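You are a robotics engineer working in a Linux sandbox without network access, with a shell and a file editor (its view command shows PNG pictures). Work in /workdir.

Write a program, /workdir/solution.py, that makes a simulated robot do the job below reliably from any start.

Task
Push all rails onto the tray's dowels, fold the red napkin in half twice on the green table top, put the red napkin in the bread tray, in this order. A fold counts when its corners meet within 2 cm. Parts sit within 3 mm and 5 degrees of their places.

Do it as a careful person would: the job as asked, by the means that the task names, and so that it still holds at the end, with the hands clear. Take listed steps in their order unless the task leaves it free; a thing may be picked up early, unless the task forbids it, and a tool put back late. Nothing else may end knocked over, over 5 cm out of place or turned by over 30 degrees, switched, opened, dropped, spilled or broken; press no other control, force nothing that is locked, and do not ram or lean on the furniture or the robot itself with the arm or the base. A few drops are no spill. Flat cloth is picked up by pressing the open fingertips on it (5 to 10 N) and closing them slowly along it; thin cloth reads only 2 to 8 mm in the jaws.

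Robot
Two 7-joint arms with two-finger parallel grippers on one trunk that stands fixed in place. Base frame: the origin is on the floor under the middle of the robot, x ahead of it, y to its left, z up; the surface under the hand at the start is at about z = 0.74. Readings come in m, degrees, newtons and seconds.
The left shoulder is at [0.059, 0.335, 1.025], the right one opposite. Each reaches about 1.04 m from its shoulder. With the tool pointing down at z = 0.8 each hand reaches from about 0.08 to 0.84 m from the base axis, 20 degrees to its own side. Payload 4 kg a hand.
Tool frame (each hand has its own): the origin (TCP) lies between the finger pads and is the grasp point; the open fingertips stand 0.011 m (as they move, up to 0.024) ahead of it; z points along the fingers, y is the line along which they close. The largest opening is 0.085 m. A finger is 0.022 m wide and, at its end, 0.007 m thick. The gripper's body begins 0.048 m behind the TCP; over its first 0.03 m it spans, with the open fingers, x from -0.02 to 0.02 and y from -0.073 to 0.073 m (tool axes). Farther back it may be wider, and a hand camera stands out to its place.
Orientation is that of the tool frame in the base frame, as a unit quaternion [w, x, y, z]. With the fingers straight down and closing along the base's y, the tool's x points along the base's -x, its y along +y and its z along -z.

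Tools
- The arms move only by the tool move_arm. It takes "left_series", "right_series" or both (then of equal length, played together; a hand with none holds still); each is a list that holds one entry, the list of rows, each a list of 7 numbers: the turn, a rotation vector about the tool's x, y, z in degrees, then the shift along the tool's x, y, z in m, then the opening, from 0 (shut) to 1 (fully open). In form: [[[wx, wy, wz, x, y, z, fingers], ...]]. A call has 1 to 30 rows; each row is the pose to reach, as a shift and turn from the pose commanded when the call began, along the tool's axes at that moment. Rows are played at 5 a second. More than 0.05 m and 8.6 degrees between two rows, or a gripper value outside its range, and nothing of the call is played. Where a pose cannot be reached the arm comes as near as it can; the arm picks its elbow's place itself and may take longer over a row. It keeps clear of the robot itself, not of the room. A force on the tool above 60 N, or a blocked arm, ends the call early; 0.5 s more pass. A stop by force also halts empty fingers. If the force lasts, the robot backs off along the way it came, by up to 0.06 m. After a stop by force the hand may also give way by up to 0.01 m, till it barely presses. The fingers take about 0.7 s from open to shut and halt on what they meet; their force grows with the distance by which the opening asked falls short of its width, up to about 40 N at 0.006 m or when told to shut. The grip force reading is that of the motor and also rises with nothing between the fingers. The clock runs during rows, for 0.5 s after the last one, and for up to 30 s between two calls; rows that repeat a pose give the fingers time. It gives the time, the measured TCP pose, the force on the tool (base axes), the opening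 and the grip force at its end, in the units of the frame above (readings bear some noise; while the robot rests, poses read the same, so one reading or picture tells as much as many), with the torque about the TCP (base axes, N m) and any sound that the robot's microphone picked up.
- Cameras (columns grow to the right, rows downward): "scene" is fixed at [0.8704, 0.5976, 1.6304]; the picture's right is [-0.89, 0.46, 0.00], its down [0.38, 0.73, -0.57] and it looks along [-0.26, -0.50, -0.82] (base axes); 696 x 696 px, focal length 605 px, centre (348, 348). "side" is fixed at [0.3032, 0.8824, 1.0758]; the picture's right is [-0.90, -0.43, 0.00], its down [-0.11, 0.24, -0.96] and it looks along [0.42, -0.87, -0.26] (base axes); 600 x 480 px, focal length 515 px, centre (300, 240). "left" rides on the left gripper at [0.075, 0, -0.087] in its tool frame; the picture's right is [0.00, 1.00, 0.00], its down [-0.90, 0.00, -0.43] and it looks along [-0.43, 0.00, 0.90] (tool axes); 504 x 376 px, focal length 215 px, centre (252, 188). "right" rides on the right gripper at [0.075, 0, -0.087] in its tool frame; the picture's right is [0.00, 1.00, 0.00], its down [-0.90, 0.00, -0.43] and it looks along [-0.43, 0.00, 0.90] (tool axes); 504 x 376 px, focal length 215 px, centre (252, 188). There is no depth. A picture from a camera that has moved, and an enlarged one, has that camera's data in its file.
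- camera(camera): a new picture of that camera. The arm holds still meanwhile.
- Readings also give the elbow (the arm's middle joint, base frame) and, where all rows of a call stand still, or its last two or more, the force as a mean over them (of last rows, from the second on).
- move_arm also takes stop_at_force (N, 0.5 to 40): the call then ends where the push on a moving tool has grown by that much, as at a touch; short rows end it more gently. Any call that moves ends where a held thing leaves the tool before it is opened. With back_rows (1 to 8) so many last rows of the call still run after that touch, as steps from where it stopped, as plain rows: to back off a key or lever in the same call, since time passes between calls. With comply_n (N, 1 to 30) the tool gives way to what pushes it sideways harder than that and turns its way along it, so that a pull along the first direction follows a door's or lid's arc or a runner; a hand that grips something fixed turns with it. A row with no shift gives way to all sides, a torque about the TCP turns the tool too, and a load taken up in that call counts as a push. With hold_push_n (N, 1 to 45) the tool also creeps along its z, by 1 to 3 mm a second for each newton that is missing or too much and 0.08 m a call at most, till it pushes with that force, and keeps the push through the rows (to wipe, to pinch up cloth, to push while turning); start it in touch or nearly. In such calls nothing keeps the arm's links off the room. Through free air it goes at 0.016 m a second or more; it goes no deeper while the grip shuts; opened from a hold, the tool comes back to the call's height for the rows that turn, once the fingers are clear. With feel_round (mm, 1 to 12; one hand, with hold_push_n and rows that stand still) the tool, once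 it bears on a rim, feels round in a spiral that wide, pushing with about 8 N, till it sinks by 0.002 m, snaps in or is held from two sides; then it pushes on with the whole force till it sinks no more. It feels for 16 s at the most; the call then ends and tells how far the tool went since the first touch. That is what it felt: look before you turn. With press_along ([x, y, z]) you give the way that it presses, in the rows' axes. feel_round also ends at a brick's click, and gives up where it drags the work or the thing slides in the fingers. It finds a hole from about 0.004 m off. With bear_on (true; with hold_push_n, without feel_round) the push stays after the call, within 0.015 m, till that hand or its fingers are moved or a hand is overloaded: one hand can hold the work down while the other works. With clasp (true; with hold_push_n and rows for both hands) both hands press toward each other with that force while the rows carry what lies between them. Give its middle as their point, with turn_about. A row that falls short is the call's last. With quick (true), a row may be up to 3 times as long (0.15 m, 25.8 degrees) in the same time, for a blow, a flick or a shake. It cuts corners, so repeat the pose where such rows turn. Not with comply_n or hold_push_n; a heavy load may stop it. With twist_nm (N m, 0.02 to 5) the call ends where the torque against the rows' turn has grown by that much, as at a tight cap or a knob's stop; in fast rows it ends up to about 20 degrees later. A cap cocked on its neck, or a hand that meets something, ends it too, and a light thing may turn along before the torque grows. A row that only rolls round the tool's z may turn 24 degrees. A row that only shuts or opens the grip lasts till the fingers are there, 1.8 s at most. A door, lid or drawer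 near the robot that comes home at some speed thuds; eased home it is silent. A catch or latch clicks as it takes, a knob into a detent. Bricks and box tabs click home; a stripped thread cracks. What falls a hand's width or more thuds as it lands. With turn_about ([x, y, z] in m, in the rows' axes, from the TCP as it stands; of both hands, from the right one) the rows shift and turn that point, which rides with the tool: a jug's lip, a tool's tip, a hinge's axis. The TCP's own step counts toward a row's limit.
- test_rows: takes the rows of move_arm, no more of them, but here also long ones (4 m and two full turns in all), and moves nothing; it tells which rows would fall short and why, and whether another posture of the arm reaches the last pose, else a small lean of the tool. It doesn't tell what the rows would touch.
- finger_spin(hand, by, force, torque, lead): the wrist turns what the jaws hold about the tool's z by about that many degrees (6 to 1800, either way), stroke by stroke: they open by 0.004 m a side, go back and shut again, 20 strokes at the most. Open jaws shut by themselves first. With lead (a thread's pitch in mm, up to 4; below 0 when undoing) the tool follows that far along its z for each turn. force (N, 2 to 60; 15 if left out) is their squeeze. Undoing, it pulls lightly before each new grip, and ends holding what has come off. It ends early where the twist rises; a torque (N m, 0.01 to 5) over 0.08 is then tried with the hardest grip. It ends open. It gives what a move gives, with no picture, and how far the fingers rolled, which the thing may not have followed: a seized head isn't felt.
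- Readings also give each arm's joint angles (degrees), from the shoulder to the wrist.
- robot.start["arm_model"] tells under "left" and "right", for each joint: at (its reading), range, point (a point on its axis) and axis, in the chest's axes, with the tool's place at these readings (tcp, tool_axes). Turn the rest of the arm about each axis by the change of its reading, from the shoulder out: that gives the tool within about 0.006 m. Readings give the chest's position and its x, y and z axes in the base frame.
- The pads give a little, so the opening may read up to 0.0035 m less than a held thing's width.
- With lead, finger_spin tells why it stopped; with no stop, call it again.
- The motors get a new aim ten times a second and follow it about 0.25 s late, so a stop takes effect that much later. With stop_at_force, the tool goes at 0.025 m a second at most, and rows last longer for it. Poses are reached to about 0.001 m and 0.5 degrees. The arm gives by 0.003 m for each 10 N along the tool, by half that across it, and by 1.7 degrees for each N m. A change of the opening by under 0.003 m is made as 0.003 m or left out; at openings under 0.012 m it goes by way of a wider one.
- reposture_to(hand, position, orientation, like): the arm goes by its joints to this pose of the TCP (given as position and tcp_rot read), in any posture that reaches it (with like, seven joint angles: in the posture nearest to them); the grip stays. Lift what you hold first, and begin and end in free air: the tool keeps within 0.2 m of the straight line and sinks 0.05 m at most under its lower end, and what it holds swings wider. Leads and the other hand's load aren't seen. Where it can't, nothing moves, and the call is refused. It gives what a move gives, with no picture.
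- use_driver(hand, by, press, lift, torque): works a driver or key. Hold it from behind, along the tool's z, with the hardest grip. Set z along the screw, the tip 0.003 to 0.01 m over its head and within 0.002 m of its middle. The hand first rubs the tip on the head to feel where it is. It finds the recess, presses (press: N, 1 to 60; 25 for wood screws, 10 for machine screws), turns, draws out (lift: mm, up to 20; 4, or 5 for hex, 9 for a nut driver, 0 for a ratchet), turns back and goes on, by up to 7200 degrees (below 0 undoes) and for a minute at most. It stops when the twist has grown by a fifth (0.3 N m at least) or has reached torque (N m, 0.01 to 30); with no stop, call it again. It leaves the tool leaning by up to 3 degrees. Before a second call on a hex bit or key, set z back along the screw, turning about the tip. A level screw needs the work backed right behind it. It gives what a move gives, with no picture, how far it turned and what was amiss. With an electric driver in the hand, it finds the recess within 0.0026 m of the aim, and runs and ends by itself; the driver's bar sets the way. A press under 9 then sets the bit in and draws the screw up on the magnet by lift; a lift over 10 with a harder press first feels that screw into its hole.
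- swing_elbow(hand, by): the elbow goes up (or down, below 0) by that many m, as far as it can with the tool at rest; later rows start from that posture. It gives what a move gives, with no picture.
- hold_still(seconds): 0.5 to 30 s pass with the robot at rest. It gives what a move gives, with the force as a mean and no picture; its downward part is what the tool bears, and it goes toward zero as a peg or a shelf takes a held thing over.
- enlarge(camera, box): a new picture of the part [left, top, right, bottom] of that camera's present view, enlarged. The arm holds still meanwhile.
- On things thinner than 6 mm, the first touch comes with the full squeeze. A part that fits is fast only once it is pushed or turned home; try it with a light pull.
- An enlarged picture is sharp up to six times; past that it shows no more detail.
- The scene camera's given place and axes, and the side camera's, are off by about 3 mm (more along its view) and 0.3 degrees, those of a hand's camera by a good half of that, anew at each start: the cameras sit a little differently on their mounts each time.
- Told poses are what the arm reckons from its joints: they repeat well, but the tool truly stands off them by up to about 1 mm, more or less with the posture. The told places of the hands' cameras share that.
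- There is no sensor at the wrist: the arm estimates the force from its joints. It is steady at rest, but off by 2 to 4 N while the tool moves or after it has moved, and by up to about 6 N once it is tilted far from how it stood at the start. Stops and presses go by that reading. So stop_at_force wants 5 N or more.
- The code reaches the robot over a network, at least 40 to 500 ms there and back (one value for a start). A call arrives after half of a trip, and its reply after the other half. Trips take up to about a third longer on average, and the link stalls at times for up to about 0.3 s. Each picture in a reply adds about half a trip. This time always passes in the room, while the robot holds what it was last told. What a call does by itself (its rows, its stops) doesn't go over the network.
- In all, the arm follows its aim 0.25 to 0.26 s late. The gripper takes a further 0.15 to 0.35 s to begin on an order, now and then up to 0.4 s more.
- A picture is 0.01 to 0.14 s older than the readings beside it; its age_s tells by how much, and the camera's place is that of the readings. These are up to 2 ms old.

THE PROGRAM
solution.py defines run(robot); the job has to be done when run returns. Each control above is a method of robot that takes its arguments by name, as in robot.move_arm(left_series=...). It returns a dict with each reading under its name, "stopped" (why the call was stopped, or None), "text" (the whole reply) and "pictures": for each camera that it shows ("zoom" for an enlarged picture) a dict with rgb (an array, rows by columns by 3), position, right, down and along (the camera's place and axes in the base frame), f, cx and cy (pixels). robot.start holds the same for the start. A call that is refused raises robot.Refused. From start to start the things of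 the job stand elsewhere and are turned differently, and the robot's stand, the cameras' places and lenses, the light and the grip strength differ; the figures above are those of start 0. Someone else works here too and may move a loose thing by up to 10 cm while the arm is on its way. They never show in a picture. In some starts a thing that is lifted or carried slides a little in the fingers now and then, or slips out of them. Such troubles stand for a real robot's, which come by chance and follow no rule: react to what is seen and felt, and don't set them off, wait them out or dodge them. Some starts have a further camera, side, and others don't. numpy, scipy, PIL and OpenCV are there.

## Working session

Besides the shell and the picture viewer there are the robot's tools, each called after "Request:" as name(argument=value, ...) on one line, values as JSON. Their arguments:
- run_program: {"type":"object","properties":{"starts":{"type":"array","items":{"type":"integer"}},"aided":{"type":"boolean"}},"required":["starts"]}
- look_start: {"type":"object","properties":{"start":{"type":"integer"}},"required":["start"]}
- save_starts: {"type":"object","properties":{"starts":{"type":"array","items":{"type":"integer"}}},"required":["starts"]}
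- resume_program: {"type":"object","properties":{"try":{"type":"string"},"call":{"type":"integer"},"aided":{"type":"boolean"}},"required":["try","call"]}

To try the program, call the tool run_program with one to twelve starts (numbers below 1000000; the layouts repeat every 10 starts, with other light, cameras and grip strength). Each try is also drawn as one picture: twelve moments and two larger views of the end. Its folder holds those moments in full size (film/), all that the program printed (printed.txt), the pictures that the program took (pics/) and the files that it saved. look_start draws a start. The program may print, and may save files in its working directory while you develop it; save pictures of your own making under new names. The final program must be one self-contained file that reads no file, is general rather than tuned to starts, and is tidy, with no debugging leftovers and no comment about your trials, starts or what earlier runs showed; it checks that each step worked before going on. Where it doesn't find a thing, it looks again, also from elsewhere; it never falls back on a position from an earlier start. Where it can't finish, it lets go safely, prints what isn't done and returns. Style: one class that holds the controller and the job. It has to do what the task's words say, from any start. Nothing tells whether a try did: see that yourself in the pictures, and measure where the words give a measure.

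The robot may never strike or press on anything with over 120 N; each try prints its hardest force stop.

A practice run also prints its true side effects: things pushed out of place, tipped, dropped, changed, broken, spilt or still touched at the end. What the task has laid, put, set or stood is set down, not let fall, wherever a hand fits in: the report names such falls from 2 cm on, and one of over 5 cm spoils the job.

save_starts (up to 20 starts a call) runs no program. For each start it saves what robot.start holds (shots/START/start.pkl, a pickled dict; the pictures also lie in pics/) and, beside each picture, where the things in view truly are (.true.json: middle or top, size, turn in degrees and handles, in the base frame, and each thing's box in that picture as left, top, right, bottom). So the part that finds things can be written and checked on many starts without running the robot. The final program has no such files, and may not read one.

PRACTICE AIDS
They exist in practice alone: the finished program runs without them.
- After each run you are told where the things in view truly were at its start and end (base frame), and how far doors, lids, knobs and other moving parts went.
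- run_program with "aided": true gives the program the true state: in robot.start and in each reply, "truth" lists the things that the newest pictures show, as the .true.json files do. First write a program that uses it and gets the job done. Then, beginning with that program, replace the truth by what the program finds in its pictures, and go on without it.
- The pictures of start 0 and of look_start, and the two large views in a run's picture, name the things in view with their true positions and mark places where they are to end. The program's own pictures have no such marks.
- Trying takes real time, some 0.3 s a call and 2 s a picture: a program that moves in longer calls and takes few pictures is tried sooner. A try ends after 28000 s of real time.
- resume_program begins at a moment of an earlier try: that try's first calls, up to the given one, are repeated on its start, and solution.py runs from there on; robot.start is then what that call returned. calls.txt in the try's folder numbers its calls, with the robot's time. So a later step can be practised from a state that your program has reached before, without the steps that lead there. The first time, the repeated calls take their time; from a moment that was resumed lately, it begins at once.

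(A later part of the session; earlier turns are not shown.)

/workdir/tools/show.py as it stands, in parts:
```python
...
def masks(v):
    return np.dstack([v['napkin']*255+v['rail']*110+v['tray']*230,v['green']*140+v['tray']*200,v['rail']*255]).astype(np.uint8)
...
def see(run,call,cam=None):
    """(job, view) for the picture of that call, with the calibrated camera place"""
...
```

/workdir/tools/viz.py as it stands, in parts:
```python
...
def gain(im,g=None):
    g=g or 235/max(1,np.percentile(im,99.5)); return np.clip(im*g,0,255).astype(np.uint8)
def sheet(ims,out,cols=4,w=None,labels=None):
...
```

```bash
cd /workdir && grep -v "fit_body\|find_hole\|touch $\|track_tray\|tray P\|check_slots\|draw_tray_near\|^!" runs/056_start57/log.txt | grep -A3 "^> fetch_rail (short" | grep -v "^--" | cut -c1-300 | head -40
```

```text
> fetch_rail (short, 0)  [call 22 t=29]
  < find_rails = ((long, P([0.7329 0.3099 0.755 ]|[4. 0. 0.]), True), (short, P([0.7462 0.2558 0.755 ]|[-2.  0.  0.]), True), (long, P([0.8167 0.3858 0.755 ]|[-6.  0.  0.]), True)) [call 26 cpu 1.1]
     true: [('s', [0.693, 0.104, 0.755], 164.0, 0), ('s', [0.675, 0.19, 0.755], -2.0, 0), ('s', [0.747, 0.251, 0.755], -2.0, 0), ('l', [0.733, 0.306, 0.755], 4.0, 0), ('l', [0.815, 0.382, 0.755], -7.0, 0)]
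  < free_place = P([0.66  0.05  0.755]|[-15.   0.   0.]) [call 26 cpu 0.2]
> fetch_rail (short, 0)  [call 54 t=81]
  < find_rails = ((long, P([0.7329 0.3099 0.755 ]|[4. 0. 0.]), True), (long, P([0.8167 0.3858 0.755 ]|[-6.  0.  0.]), True)) [call 58 cpu 1.2]
     true: [('s', [0.693, 0.104, 0.755], 164.0, 0), ('s', [0.675, 0.19, 0.755], -2.0, 0), ('s', [0.756, -0.462, 0.767], -93.0, 1), ('l', [0.733, 0.306, 0.755], 4.0, 0), ('l', [0.815, 0.382, 0.755], -7.0, 0)]
Once more: no short rail is in view
> fetch_rail (short, 1)  [call 60 t=90]
  < find_rails = ((long, P([0.7329 0.3109 0.755 ]|[4. 0. 0.]), True), (long, P([0.8166 0.3848 0.755 ]|[-8.  0.  0.]), True), (short, P([0.6914 0.1063 0.755 ]|[-16.   0.   0.]), True)) [call 64 cpu 1.2]
     true: [('s', [0.693, 0.104, 0.755], 164.0, 0), ('s', [0.675, 0.19, 0.755], -2.0, 0), ('s', [0.756, -0.462, 0.767], -93.0, 1), ('l', [0.733, 0.306, 0.755], 4.0, 0), ('l', [0.815, 0.382, 0.755], -7.0, 0)]
  > pick_rail (right, (short, P([0.6914 0.1063 0.755 ]|[-16.   0.   0.]), True))  [call 64 t=94]
> fetch_rail (short, 1)  [call 90 t=136]
  < find_rails = ((long, P([0.7337 0.3109 0.755 ]|[4. 0. 0.]), True), (long, P([0.8172 0.3856 0.755 ]|[-6.  0.  0.]), True)) [call 94 cpu 1.1]
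     true: [('s', [0.798, -0.423, 0.767], 88.0, 0), ('s', [0.675, 0.19, 0.755], -2.0, 0), ('s', [0.869, -0.425, 0.767], -92.0, 0), ('l', [0.733, 0.306, 0.755], 4.0, 0), ('l', [0.815, 0.382, 0.755], -7.0, 0)]
Once more: no short rail is in view
> fetch_rail (short, 2)  [call 96 t=144]
  < find_rails = ((long, P([0.8157 0.3867 0.755 ]|[-8.  0.  0.]), True)) [call 100 cpu 1.0]
     true: [('s', [0.798, -0.423, 0.767], 88.0, 0), ('s', [0.675, 0.19, 0.755], -2.0, 0), ('s', [0.869, -0.425, 0.767], -92.0, 0), ('l', [0.733, 0.306, 0.755], 4.0, 0), ('l', [0.815, 0.382, 0.755], -7.0, 0)]
Once more: no short rail is in view
> fetch_rail (short, 3)  [call 102 t=153]
  < find_rails = ((short, P([0.6757 0.1952 0.755 ]|[-2.  0.  0.]), True), (long, P([0.7355 0.3101 0.755 ]|[4. 0. 0.]), True), (long, P([0.8152 0.3859 0.755 ]|[-8.  0.  0.]), True)) [call 106 cpu 0.9]
     true: [('s', [0.798, -0.423, 0.767], 88.0, 0), ('s', [0.675, 0.19, 0.755], -2.0, 0), ('s', [0.869, -0.425, 0.767], -92.0, 0), ('l', [0.733, 0.306, 0.755], 4.0, 0), ('l', [0.815, 0.382, 0.755], -7.0, 0)]
  < free_place = P([0.66  0.05  0.755]|[0. 0. 0.]) [call 106 cpu 0.2]
> fetch_rail (short, 3)  [call 117 t=171]
  < find_rails = ((short, P([0.6831 0.174  0.755 ]|[-4.  0.  0.]), True), (long, P([0.7354 0.3091 0.755 ]|[4. 0. 0.]), True), (long, P([0.8154 0.3848 0.755 ]|[-8.  0.  0.]), True)) [call 121 cpu 1.0]
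     true: [('s', [0.798, -0.423, 0.767], 88.0, 0), ('s', [0.682, 0.17, 0.755], -5.0, 0), ('s', [0.869, -0.425, 0.767], -92.0, 0), ('l', [0.733, 0.306, 0.755], 4.0, 0), ('l', [0.815, 0.382, 0.755], -7.0, 0)]
  > pick_rail (right, (short, P([0.6831 0.174  0.755 ]|[-4.  0.  0.]), True))  [call 121 t=174]
```

```bash
cd /workdir && cat > /tmp/t2.py <<'EOF'
import sys; sys.path.insert(0,'/workdir/tools')
from show import *
run='056_start57'; ims=[];lab=[]
for call in (56,57,58):
    j,v=see(run,call); ims+= [cv2.resize(viz.gain(v['rgb']),(600,450)),cv2.resize(masks(v),(600,450))]; lab+=[f'{call}']*2
viz.sheet(ims[::2]+ims[1::2],'/tmp/m.png',3,600,lab)
EOF
python3 /tmp/t2.py
```

```text
(no output)
```

View /tmp/m.png

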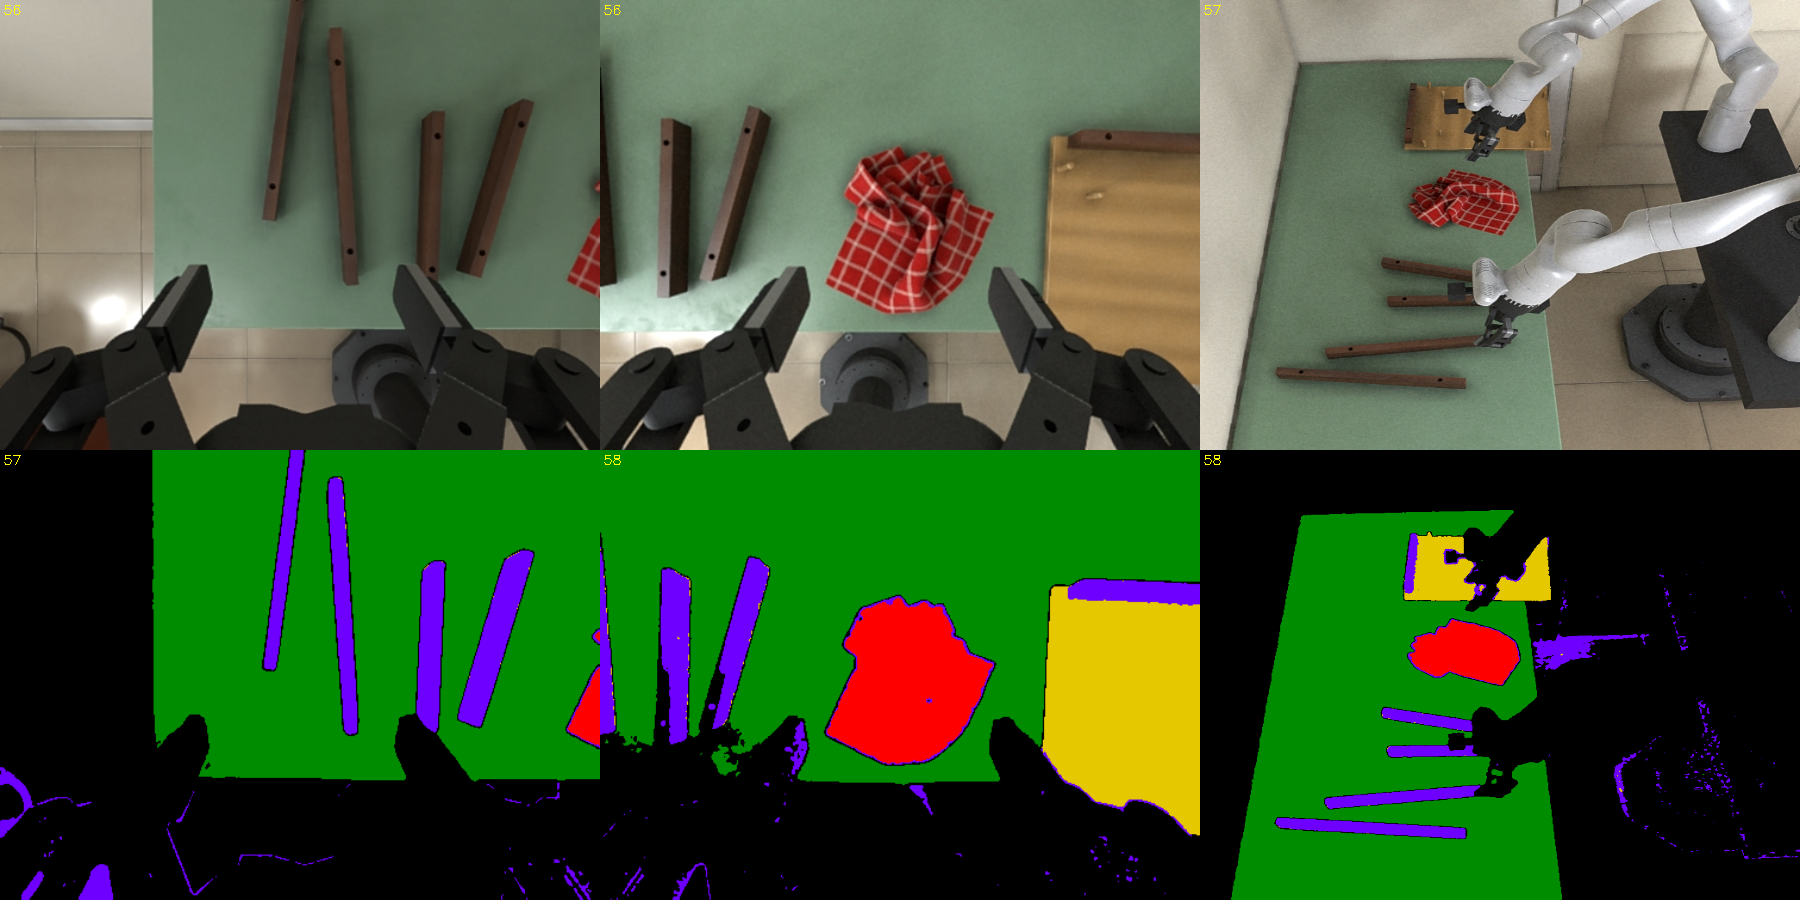

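```bash
cd /workdir && wc -l src/*.py && cat src/a_head.py src/b_motion.py
```

```text
  204 src/a_head.py
  113 src/b_motion.py
  241 src/c_vision.py
  534 src/d_rails.py
  482 src/e_cloth.py
   53 src/probe_base.py
   34 src/z_run.py
 1661 total
"""Build the bread tray, fold the napkin twice and lay it in the tray."""
from collections import namedtuple
from itertools import combinations, permutations

import cv2
import numpy as np
from scipy.ndimage import uniform_filter1d
from scipy.spatial.transform import Rotation

Pose = namedtuple("Pose", "p R")
Way = namedtuple("Way", "p R opening", defaults=(None, None, None))
Rail = namedtuple("Rail", "kind pose standing")
Box = namedtuple("Box", "size inside outside middle", defaults=(np.zeros(3),))
Corner = namedtuple("Corner", "p inward fit pattern", defaults=(0.0, 0.0))

HANDS = ("left", "right")
SIDE = {"left": 1.0, "right": -1.0}
UP = np.array([0.0, 0.0, 1.0])
SLIPPED = "left the tool"

# The robot (m).
SHOULDER = {hand: np.array([0.059, 0.335 * SIDE[hand], 1.025]) for hand in HANDS}
WRIST = 0.31            # from the TCP back to the wrist
REACH = 0.712           # from the shoulder to the wrist, the elbow still bent
JAW = 0.085
TIP = 0.0245            # from the TCP to the shut fingertips

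# The parts (m). The tray's x runs along it, toward the end with the divider.
RAIL_SIZE = {"short": np.array([0.234, 0.016, 0.03]), "long": np.array([0.328, 0.016, 0.03])}
RAIL_HOLE = {"short": 0.085, "long": 0.12}
TRAY_SIZE = np.array([0.33, 0.27, 0.01])
TRAY_TOP = 0.012
DOWEL = 0.024
SLOTS = {
    "far": ("short", 0.156, 0.0),
    "divider": ("short", 0.085, 0.0),
    "near": ("short", -0.156, 0.0),
    "right": ("long", 0.0, -0.126),
    "left": ("long", 0.0, 0.126),
}
TRAY_INSIDE = -0.035    # the middle of the napkin's compartment, along the tray
RAIL_LEAN = 30.0        # degrees; the hand's camera then looks about straight down

# The napkin (m). A hem's frame lies in the middle of an edge, its x pointing into the cloth.
NAPKIN = 0.325
SHAPES = {              # after so many folds: the least and the most along a hem, and across it
    0: ((0.3, 0.35), (0.175, 0.345)),
    1: ((0.14, 0.178), (0.172, 0.345)),
    2: ((0.14, 0.185), (0.135, 0.18)),
}
SHEAR = np.array([-0.002, -0.005, 0.0])     # from the outline of a doubled hem to its corners' middle
STRIPE = 0.013          # from an edge to the first stripe, give or take 0.003
STRIPE_PITCH = 0.0295
OVERHANG = (0.016, 0.018, 0.02)     # after so many folds: how far a hem can stand out unsupported
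DRAPE = (               # x and y of the far hand, and the napkin's turn, out over the edge and back
    (0.23, 0.08, 20), (0.16, 0.1, 40), (0.11, 0.11, 60), (0.015, 0.11, 60), (0.015, 0.11, 60),
    (0.21, 0.11, 60), (0.24, 0.09, 40), (0.25, 0.06, 20), (0.25, 0.02, 0),
)
EMPTY = 0.0005          # jaws that read less hold no cloth

# The map of the table: rows along x, columns along y.
MAP_ORIGIN = np.array([0.3, -1.0])
MAP_SHAPE = (440, 1000)
CELL = 0.002


class Setback(Exception):
    """A step did not work; it may be tried again."""


def unit(v):
    return np.asarray(v, float) / max(np.linalg.norm(v), 1e-9)


def wrap(angle, period=360.0):
    return (angle + period / 2) % period - period / 2


def level(heading):
    """The level unit vector with this heading."""
    return np.array([np.cos(np.radians(heading)), np.sin(np.radians(heading)), 0.0])


def heading_of(v):
    return float(np.degrees(np.arctan2(v[1], v[0])))


def turn(axis, degrees):
    return Rotation.from_rotvec(np.asarray(axis, float) * degrees, degrees=True).as_matrix()


def rotvec(R):
    return Rotation.from_matrix(R).as_rotvec(degrees=True)


def tool(heading, lean=0.0, toward=None):
    """A tool that points down, its camera on the side of `heading`, its tip leaning `toward`."""
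    toward = heading if toward is None else toward
    return turn(level(toward - 90), lean) @ turn(UP, heading) @ np.diag([1.0, -1.0, -1.0])


def swing_and_heading(R):
    """A tool's orientation as its tilt from straight down (rotation vector) and its heading."""
    axis = np.cross(-UP, R[:, 2])
    swing = unit(axis) * np.degrees(np.arctan2(np.linalg.norm(axis), -R[2, 2]))
    return swing, heading_of(turn(swing, -1) @ R[:, 0])


def compose(a, b):
    return Pose(a.p + a.R @ b.p, a.R @ b.R)


def inverse(a):
    return Pose(-a.R.T @ a.p, a.R.T)


def shifted(frame, x, y=0.0):
    return Pose(frame.p + frame.R @ [x, y, 0], frame.R)


def hem_between(left, right):
    """The frame of the hem between two corners."""
    return Pose((left + right) / 2, turn(UP, heading_of(left - right) - 90))


def project(view, points):
    """Pixel places (the first pixel's middle is at 0, 0) of points in the base frame."""
    d = np.asarray(points, float) - view["position"]
    depth = np.maximum(d @ view["along"], 1e-3)
    return np.stack([view["cx"] - 0.5 + view["f"] * (d @ view["right"]) / depth,
                     view["cy"] - 0.5 + view["f"] * (d @ view["down"]) / depth], -1)


def sample(image, uv):
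    """An image's values at a 2-D array of pixel places; zero outside it."""
    uv = np.clip(uv, -1e4, 1e4).astype(np.float32)
    return cv2.remap(np.asarray(image, np.float32), uv[..., 0], uv[..., 1], cv2.INTER_LINEAR)


def disc(radius):
    return cv2.getStructuringElement(cv2.MORPH_ELLIPSE, (2 * int(radius) + 1,) * 2)


def morph(mask, operation, radius):
    return cv2.morphologyEx(mask.astype(np.uint8), operation, disc(radius)) > 0


def largest(mask):
    """The largest connected part of a mask."""
    count, labels, stats, _ = cv2.connectedComponentsWithStats(mask.astype(np.uint8))
    return labels == 1 + np.argmax(stats[1:, cv2.CC_STAT_AREA]) if count > 1 else mask > 0


def cells(points):
    """Map places (column, row) of points in the base frame."""
    return ((np.asarray(points)[..., :2] - MAP_ORIGIN) / CELL)[..., ::-1]


def box_points(pose, length, width):
    """The four corners of a level rectangle."""
    signs = np.array([[1, 1, 0], [1, -1, 0], [-1, -1, 0], [-1, 1, 0]])
    return pose.p + (signs * [length / 2, width / 2, 0]) @ pose.R.T


def footprint(pose, length, width):
    mask = np.zeros(MAP_SHAPE, np.uint8)
    cv2.fillConvexPoly(mask, np.round(cells(box_points(pose, length, width))).astype(np.int32), 1)
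    return mask > 0


def silhouette(view, pose, size):
    """The pixels that a box covers."""
    corners = np.vstack([box_points(pose, *size[:2]) + side * size[2] / 2 * pose.R[:, 2]
                         for side in (-1, 1)])
    hull = cv2.convexHull(np.round(np.clip(project(view, corners), -1e4, 1e4)).astype(np.int32))
    return cv2.fillConvexPoly(np.zeros(view["rgb"].shape[:2], np.uint8), hull, 1) > 0


class Job:
    """The controller and the job."""

    def __init__(self, robot):
        self.robot = robot
        self.now = robot.start
        self.aim = {hand: self.pose(hand) for hand in HANDS}
        self.opening = {hand: min(1.0, self.gap(hand) / JAW) for hand in HANDS}
        self.table_z = 0.74
        self.table = np.zeros(MAP_SHAPE, bool)
        self.table_colour = {}
        self.mount = {}
        self.calibrated = set()
        self.tray = None
        self.tray_home = None
        self.seated = []
        self.carried = None
        self.bench = None
        self.napkin = None
        self.cover = None
        self.draped = False
        self.folds = None
        self.hold = {}
        rows, columns = np.indices(MAP_SHAPE)
        self.grid = np.stack([MAP_ORIGIN[0] + rows * CELL, MAP_ORIGIN[1] + columns * CELL,
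                              np.zeros(MAP_SHAPE)], -1)

    # ------------------------------------------------------------------ motion

    def pose(self, hand):
        w, x, y, z = self.now[hand + "_tcp_rot"]
        return Pose(np.array(self.now[hand + "_position"], float),
                    Rotation.from_quat([x, y, z, w]).as_matrix())

    def gap(self, hand):
        return self.now[hand + "_finger_gap"]

    @staticmethod
    def spare_reach(hand, p, R):
        """How much farther from the shoulder the wrist could be at this pose."""
        return REACH - np.linalg.norm(p - WRIST * R[:, 2] - SHOULDER[hand], axis=-1)

    def plan(self, paths, step, rows):
        """Poses and openings, row by row, along each hand's ways. The wrist never winds up."""
        state, plans = {}, {hand: [] for hand in paths}
        for hand in paths:
            swing, heading = swing_and_heading(self.aim[hand].R)
            wrist = -SIDE[hand] * self.now[hand + "_joint angles"][6]
            state[hand] = np.r_[self.aim[hand].p, swing, wrist + wrap(heading - wrist),
                                self.opening[hand]]
        for leg in range(max(map(len, paths.values()))):
            goals, count = {}, rows
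            for hand, ways in paths.items():
                way = ways[leg] if leg < len(ways) else Way()
                goal = goals[hand] = state[hand].copy()
                if way.p is not None:
                    goal[:3] = way.p
                if way.R is not None:
                    goal[3:6], goal[6] = swing_and_heading(way.R)
                if way.opening is not None:
                    goal[7] = way.opening
                change = goal - state[hand]
                angle = np.linalg.norm(change[3:6]) + abs(change[6])
                count = max(count, int(np.ceil(np.linalg.norm(change[:3]) / step - 1e-6)),
                            int(np.ceil(angle / 8.4 - 1e-6)))
            for hand in paths:
                for s in np.linspace(state[hand], goals[hand], count + 1)[1:]:
                    plans[hand].append((Pose(s[:3], turn(s[3:6], 1) @ tool(s[6])), s[7]))
            state = goals
        return plans

    def play(self, paths, step=0.045, rows=1, settle=0, **options):
        """Move hands through their ways together. True if `stop_at_force` met something."""
        plans = {hand: plan + plan[-1:] * settle
                 for hand, plan in self.plan(paths, step, rows).items()}
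        while any(plans.values()):
            series = {hand: [[*map(float, rotvec(self.aim[hand].R.T @ pose.R)),
                              *map(float, self.aim[hand].R.T @ (pose.p - self.aim[hand].p)),
                              float(np.clip(opening, 0, 1))] for pose, opening in plan[:30]]
                      for hand, plan in plans.items()}
            count = min(next((i for i, row in enumerate(part) if np.linalg.norm(row[:3]) > 170),
                             len(part)) for part in series.values())
            try:
                self.now = self.robot.move_arm(
                    **{hand + "_series": [part[:count]] for hand, part in series.items()}, **options)
            except self.robot.Refused as refusal:
                raise Setback(str(refusal)) from None
            stopped, short = self.now["stopped"], "out of reach" in self.now["text"]
            for hand, plan in plans.items():
                self.aim[hand], self.opening[hand] = plan[count - 1]
                if stopped or short or "hold_push_n" in options:
                    self.aim[hand] = self.pose(hand)
                del plan[:count]
            if stopped and "stop_at_force" in options and "as much as was asked" in stopped:
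                return True
            if stopped and ("feel_round" not in options or SLIPPED in stopped):
                raise Setback(stopped)
            if short:
                break
        return False

    def move(self, hand, p=None, R=None, opening=None, **options):
        return self.play({hand: [Way(p, R, opening)]}, **options)

    def shift(self, hand, by, **options):
        return self.move(hand, self.aim[hand].p + by, **options)

    def travel(self, paths, **options):
        """Move through free air and make sure that the hands arrive."""
        for _ in range(3):
            self.play(paths, **options)
            short = {}
            for hand, ways in paths.items():
                goal = Pose(*(next((way[i] for way in ways[::-1] if way[i] is not None),
                                   self.aim[hand][i]) for i in (0, 1)))
                there = self.pose(hand)
                if (np.linalg.norm(there.p - goal.p) > 0.004
                        or np.linalg.norm(rotvec(there.R.T @ goal.R)) > 1.5):
                    self.aim[hand] = there
                    short[hand] = [Way(*goal)]
            if not short:
                return
            paths = short
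        raise Setback("the %s hand does not get to its place" % " and ".join(paths))

    def trim(self, hand, goal, tolerance=0.0004):
        """Bring the measured pose onto the goal, in free air."""
        for _ in range(3):
            there, aim = self.pose(hand), self.aim[hand]
            if (np.linalg.norm((goal.p - there.p) * [1, 1, 0.4]) < tolerance
                    and np.linalg.norm(rotvec(there.R.T @ goal.R)) < 0.25):
                return
            self.move(hand, aim.p + goal.p - there.p, goal.R @ there.R.T @ aim.R,
                      step=0.02, settle=1)

    def rise(self, hand, height):
        """The way straight up to a height above the table, if the hand is lower."""
        p = self.aim[hand].p
        return Way(np.r_[p[:2], max(p[2], self.table_z + height)])
```

```bash
cd /workdir && cat src/c_vision.py
```

```text
    # ------------------------------------------------------------------ vision

    def look(self, camera, box=None):
        """A new picture, or an enlarged part of one, with its materials told apart."""
        if box is None:
            picture = self.robot.camera(camera=camera)["pictures"][camera]
        else:
            picture = self.robot.enlarge(camera=camera, box=box)["pictures"]["zoom"]
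        view = self.classify(camera, picture)
        view["gripper"] = np.zeros(view["light"].shape, bool)
        if camera in HANDS:
            axes = ("right", "down", "along")
            told = Pose(view["position"], np.stack([view[axis] for axis in axes], 1))
            there = self.pose(camera)
            eye = compose(there, self.mount.setdefault(camera, compose(inverse(there), told)))
            view.update(zip(axes, eye.R.T), position=eye.p)
            finger = self.gap(camera) / 2 + 0.009
            for middle, size in (((0, finger, -0.02), (0.026, 0.022, 0.065)),
                                 ((0, finger + 0.025, -0.053), (0.04, 0.065, 0.045)),
                                 ((0, 0.0, -0.067), (0.044, 0.08, 0.04))):
                for mirror in ([1, 1, 1], [1, -1, 1]):
                    part = compose(there, Pose(np.multiply(middle, mirror), np.eye(3)))
                    view["gripper"] |= silhouette(view, part, size)
        return view

    def calibrate(self, hand):
        """Correct the place of a hand's camera by where it sees the wide open fingers' pads.

        Their dark inner faces are set off by a light strip along the camera's side.
        """
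        view, there = self.look(hand, [118, 150, 386, 350]), self.pose(hand)
        (x, y, z), spread = np.eye(3) * 0.001, np.linspace(-1, 1, 8)[:, None]
        face, side = 43 * y, (14 * spread - 9.5) * z
        edges = [(face + 11.5 * x + side, 0.5 * y, -0.5 * x), (face - 11.5 * x + side, -x, x),
                 (face + 11.5 * x + (3 + 2 * spread) * y - 27 * z, 0.5 * z, -0.5 * z),
                 (face + 11.5 * z + 6 * spread * x, z, -z)]
        pairs = [np.vstack([(edge[0] + edge[i]) * [1, mirror, 1] for edge in edges for mirror in (1, -1)])
                 for i in (1, 2)]
        shift = np.zeros(3)
        for step in (0.001, 0.0002):
            shifts = shift + step * (np.indices((17, 17, 17)).reshape(3, -1).T - 8)
            light, dark = (sample(view["light"], project(view, there.p + (points + shifts[:, None])
                                                         @ there.R.T)) for points in pairs)
            scores = np.tanh((light - dark) / 0.4).mean(1)
            shift = shifts[np.argmax(scores)]
        if scores.max() > 0.5:
            self.mount[hand].p[:] -= shift
            self.calibrated.add(hand)

    def classify(self, camera, picture):
        """Masks of table, rails, tray and napkin, by their colours relative to the table's."""
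        view = dict(picture, camera=camera, rgb=np.asarray(picture["rgb"], np.float32))
        for key in ("position", "right", "down", "along"):
            view[key] = np.asarray(picture[key], float)
        logs = np.log(cv2.GaussianBlur(view["rgb"], (0, 0), 1.0) + 4)
        colour = np.dstack([logs[..., 0] - logs[..., 1], logs[..., 1] - logs[..., 2], logs.mean(2)])
        greenish = (colour[..., 0] < -0.02) & (colour[..., 1] - colour[..., 0] > 0.22)
        greenish = morph(greenish & (colour[..., 2] > np.log(25)), cv2.MORPH_OPEN, 3)
        if greenish.mean() > 0.04:
            self.table_colour[camera] = np.median(colour[greenish], axis=0)
        red, yellow, light = np.moveaxis(
            colour - self.table_colour.get(camera, np.array([-0.17, 0.19, 4.3])), 2, 0)
        view["light"] = light
        view["green"] = (red < 0.12) & (yellow - red > -0.17) & (light > -1.3)
        view["redness"] = red - 1.2 * yellow
        scale = view["f"] / max(view["position"][2] - self.table_z, 0.1)
        view["napkin"] = morph(morph(view["redness"] > 0.78, cv2.MORPH_OPEN, 1),
                               cv2.MORPH_CLOSE, np.clip(0.005 * scale, 2, 14))
        wood = (red > 0.25) & ~view["napkin"]
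        view["tray"] = wood & (yellow - 0.9 * red + 0.1 * light > -0.25) & (yellow > 0.05)
        view["rail"] = wood & ~view["tray"] & (yellow > -0.2) & (red - 0.5 * light > 0.42)
        view["backdrop"] = view["green"] | view["tray"]
        view["coloured"] = view["backdrop"] | view["napkin"]
        return view

    def mapped(self, views, name, height):
        """For each cell of the map, how many views show that material at that height."""
        points = self.grid + (self.table_z + height) * UP
        return sum((sample(view[name], project(view, points)) > 0.5).astype(np.int32)
                   for view in views)

    def map_table(self, views):
        """Widen the known table top by what these views show of it."""
        green = morph(self.mapped(views, "green", 0.0) > 0, cv2.MORPH_OPEN, 8)
        known = largest(morph(green | self.table, cv2.MORPH_CLOSE, 15)) & (green | self.table)
        if known.any():
            hull = cv2.convexHull(cv2.findNonZero(known.astype(np.uint8)))
            self.table = cv2.fillConvexPoly(np.zeros(MAP_SHAPE, np.uint8), hull, 1) > 0

    def inside_table(self, points):
        """How far points lie inside the table's edge."""
        depth = cv2.distanceTransform(self.table.astype(np.uint8), cv2.DIST_L2, 5) * CELL
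        return sample(depth, cells(points).reshape(1, -1, 2)).reshape(np.shape(points)[:-1])

    def find_rectangles(self, evidence, sizes, least, limit):
        """Rectangles (name, pose) that cover the positive cells of a map and end where they do."""
        found = []
        rows, columns = np.nonzero(evidence > 0)
        if len(rows) < 50:
            return found
        centre = np.array([columns.max() + columns.min(), rows.max() + rows.min()]) / 2
        half = int(np.hypot(np.ptp(rows), np.ptp(columns)) / 2) + 20
        offsets = np.arange(-half, half + 1)
        candidates = []
        for heading in np.arange(-90.0, 90.0, 2.0):
            along, across = level(heading)[1::-1], level(heading + 90)[1::-1]
            matrix = np.c_[along, across, centre - half * (along + across)]
            turned = cv2.warpAffine(evidence.astype(np.float32), matrix, (len(offsets),) * 2,
                                    flags=cv2.INTER_LINEAR | cv2.WARP_INVERSE_MAP)
            for name, (length, width) in sizes.items():
                n, m = int(length / CELL) // 2, max(int(width / CELL) // 2 - 1, 1)
                ends, sides = cv2.blur(turned, (9, 2 * m + 1)), cv2.blur(turned, (2 * n - 1, 3))
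                score = (cv2.blur(turned, (2 * n - 1, 2 * m + 1))
                         - 0.25 * np.maximum(np.roll(ends, n + 6, 1), np.roll(ends, -n - 6, 1))
                         - 0.05 * (np.roll(sides, m + 4, 0) + np.roll(sides, -m - 4, 0)))
                peaks = (score > least) & (score >= cv2.dilate(score, np.ones((9, 31))))
                for row, column in zip(*np.nonzero(peaks)):
                    place = MAP_ORIGIN + CELL * (matrix @ [column, row, 1])[::-1]
                    candidates.append((score[row, column], name,
                                       Pose(np.r_[place, self.table_z], turn(UP, heading))))
        taken = np.zeros(MAP_SHAPE, bool)
        for _, name, pose in sorted(candidates, key=lambda c: -c[0])[:400]:
            area = footprint(pose, *sizes[name])
            if len(found) < limit and taken[area].mean() < 0.25:
                found.append((name, pose))
                taken |= footprint(pose, sizes[name][0], sizes[name][1] + 0.008)
        return found

    @staticmethod
    def outline(view, pose, box):
        """Points (body frame) on a box's outline in a view, their edges' directions and sides."""
        eye, half = pose.R.T @ (view["position"] - pose.p) - box.middle, box.size / 2
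        points, directions, sides = [], [], []
        for axis, a, b in ((0, 1, 2), (1, 0, 2), (2, 0, 1)):
            places = np.linspace(-1, 1, max(int(box.size[axis] / 0.004), 7))
            for i, j in ((-1, -1), (-1, 1), (1, -1), (1, 1)):
                if (i * eye[a] > half[a]) != (j * eye[b] > half[b]):
                    edge = np.zeros((len(places), 3))
                    edge[:, axis] = places * max(half[axis] - 0.003, half[axis] / 2)
                    edge[:, a], edge[:, b] = i * half[a], j * half[b]
                    points.append(edge + box.middle)
                    directions.append(np.tile(np.eye(3)[axis], (len(places), 1)))
                    sides.append(np.full(len(places), min(2 * axis + (i > 0), 4)))
        return np.vstack(points), np.vstack(directions), np.concatenate(sides)

    def edge_offsets(self, view, pose, box, radius):
        """Where a view shows a box's outline: points, pixel normals, offsets, edge numbers."""
        points, directions, numbers = self.outline(view, pose, box)
        world = pose.p + points @ pose.R.T
        uv = project(view, world)
        tangent = project(view, world + 0.001 * directions @ pose.R.T) - uv
        tangent /= np.maximum(np.linalg.norm(tangent, axis=1, keepdims=True), 1e-9)
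        normal = tangent[:, ::-1] * [1, -1]
        middle = project(view, pose.p + pose.R @ box.middle)
        normal *= np.sign(np.sum(normal * (uv - middle), 1, keepdims=True))
        scale = view["f"] / max(np.median((world - view["position"]) @ view["along"]), 0.05)
        reach = int(max(radius * scale, 2) * 2) + 9
        steps = np.arange(-reach, reach + 1) / 2
        lines = uv[:, None] + normal[:, None] * steps[:, None]

        def profile(image):
            return sum(sample(image, lines + tangent[:, None] * k) for k in (-1, 0, 1)) / 3

        index = np.arange(9, len(steps) - 9)
        inner, outer = (cv2.blur(profile(view[name]), (5, 1)) for name in (box.inside, box.outside))
        score = inner[:, index - 5] + outer[:, index + 5]
        score += 0.2 * (inner[:, index - 2] + outer[:, index + 2])
        best = np.argmax(score - 0.1 * np.abs(steps[index]) / steps[-1], axis=1)
        each = np.arange(len(uv))
        rgb = profile(view["rgb"])[each[:, None], index[best][:, None] + np.arange(-8, 9)]
        first, last = rgb[:, 1:4].mean(1), rgb[:, -4:-1].mean(1)
        contrast = np.maximum(np.sum((first - last) ** 2, 1), 1.0)
        share = np.einsum("nkc,nc->nk", rgb[:, 3:-3] - last[:, None], first - last)
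        share = np.clip(share / contrast[:, None], 0, 1)
        offsets = steps[index[best]] - 2.75 + 0.5 * share.sum(1)
        good = score[each, best] > 1.75
        return points[good], normal[good], offsets[good], numbers[good]

    def fit_body(self, views, pose, boxes, freedom, radius, marks=()):
        """Fit a body of boxes to its outline. `freedom`: how far it may shift (m) and turn (degrees).

        `marks` are (view, point in the body's frame, pixel place). Gives the pose and, for the
        sides -y, +y, -x and +x, how much edge the best view confirms, in the first box's edges.
        """
        freedom = np.asarray(freedom, float) + 1e-7
        moved, support = np.zeros(6), np.zeros(4)
        nudges = np.eye(6) * np.r_[[1e-4] * 3, [1e-2] * 3]

        def stepped(change):
            return compose(pose, Pose(change[:3], turn(change[3:], 1)))

        for search in (radius, radius / 2, min(radius / 3, 0.003), 0.0015):
            parts = [(view, *map(np.concatenate, zip(*(self.edge_offsets(view, pose, box, search)
                                                       for box in boxes)))) for view in views]
            for view, point, uv in marks:
                miss = uv - project(view, pose.p + pose.R @ point)
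                parts.append((view, np.tile(point, (16, 1)), np.tile(np.eye(2), (8, 1)),
                              np.tile(miss, 8), np.full(16, 4)))
            slopes, offsets = [], np.concatenate([part[3] for part in parts])
            if len(offsets) < 8:
                return pose, np.zeros(4)
            for view, points, normals, _, _ in parts:
                before = project(view, pose.p + points @ pose.R.T)
                slopes.append(np.stack([
                    np.sum((project(view, q.p + points @ q.R.T) - before) * normals, 1)
                    for q in map(stepped, nudges)], 1) / nudges.sum(0))
            slopes, change = np.vstack(slopes), np.zeros(6)
            for spread in (20.0, 5.0, 2.0, 1.0, 0.6, 0.6):
                weights = 1 / (1 + ((offsets - slopes @ change) / spread) ** 2) ** 2
                weighted = slopes.T * weights
                change = np.linalg.solve(weighted @ slopes + np.diag(freedom ** -2),
                                         weighted @ offsets - moved / freedom ** 2)
            fits = np.abs(offsets - slopes @ change) < 1.2
            pose, moved, support = stepped(change), moved + change, np.zeros(4)
            totals = np.maximum(boxes[0].size[[0, 0, 1, 1]] // 0.004, 7)
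            for part, kept in zip(parts, np.split(fits, np.cumsum([len(p[3]) for p in parts]))):
                support = np.maximum(support, np.bincount(part[4][kept], minlength=5)[:4] / totals)
        return pose, support

    def find_hole(self, view, pose, place, search):
        """The pixel place of a rail's hole near `place` along its top, or None."""
        pitch = 0.00025
        along, across = np.meshgrid(place + np.arange(-search - 0.008, search + 0.008, pitch),
                                    np.arange(-0.0065, 0.0066, pitch), indexing="ij")
        points = pose.p + np.stack([along, across, np.full_like(along, 0.015)], -1) @ pose.R.T
        uv = project(view, points)
        seen = sample(np.ones(view["light"].shape), uv) > 0.99
        if seen.mean() < 0.3:
            return None
        grey = sample(view["rgb"][..., 0], uv)
        usual = np.percentile(grey[seen], 60)
        dark = np.clip((0.85 - grey / usual) / 0.3, 0, 1) * seen
        score = (cv2.filter2D(dark, -1, disc(15) / disc(15).sum())
                 - cv2.blur(dark, (41, 81)))[:, dark.shape[1] // 2]
        score[:28] = score[-28:] = 0
        row = int(np.argmax(score))
        weights = dark * (np.hypot(along - along[row, 0], across) < 0.0062)
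        if score[row] < 0.35 or not seen[row - 22:row + 23].all():
            return None
        return project(view, np.tensordot(weights, points, 2) / weights.sum())
```

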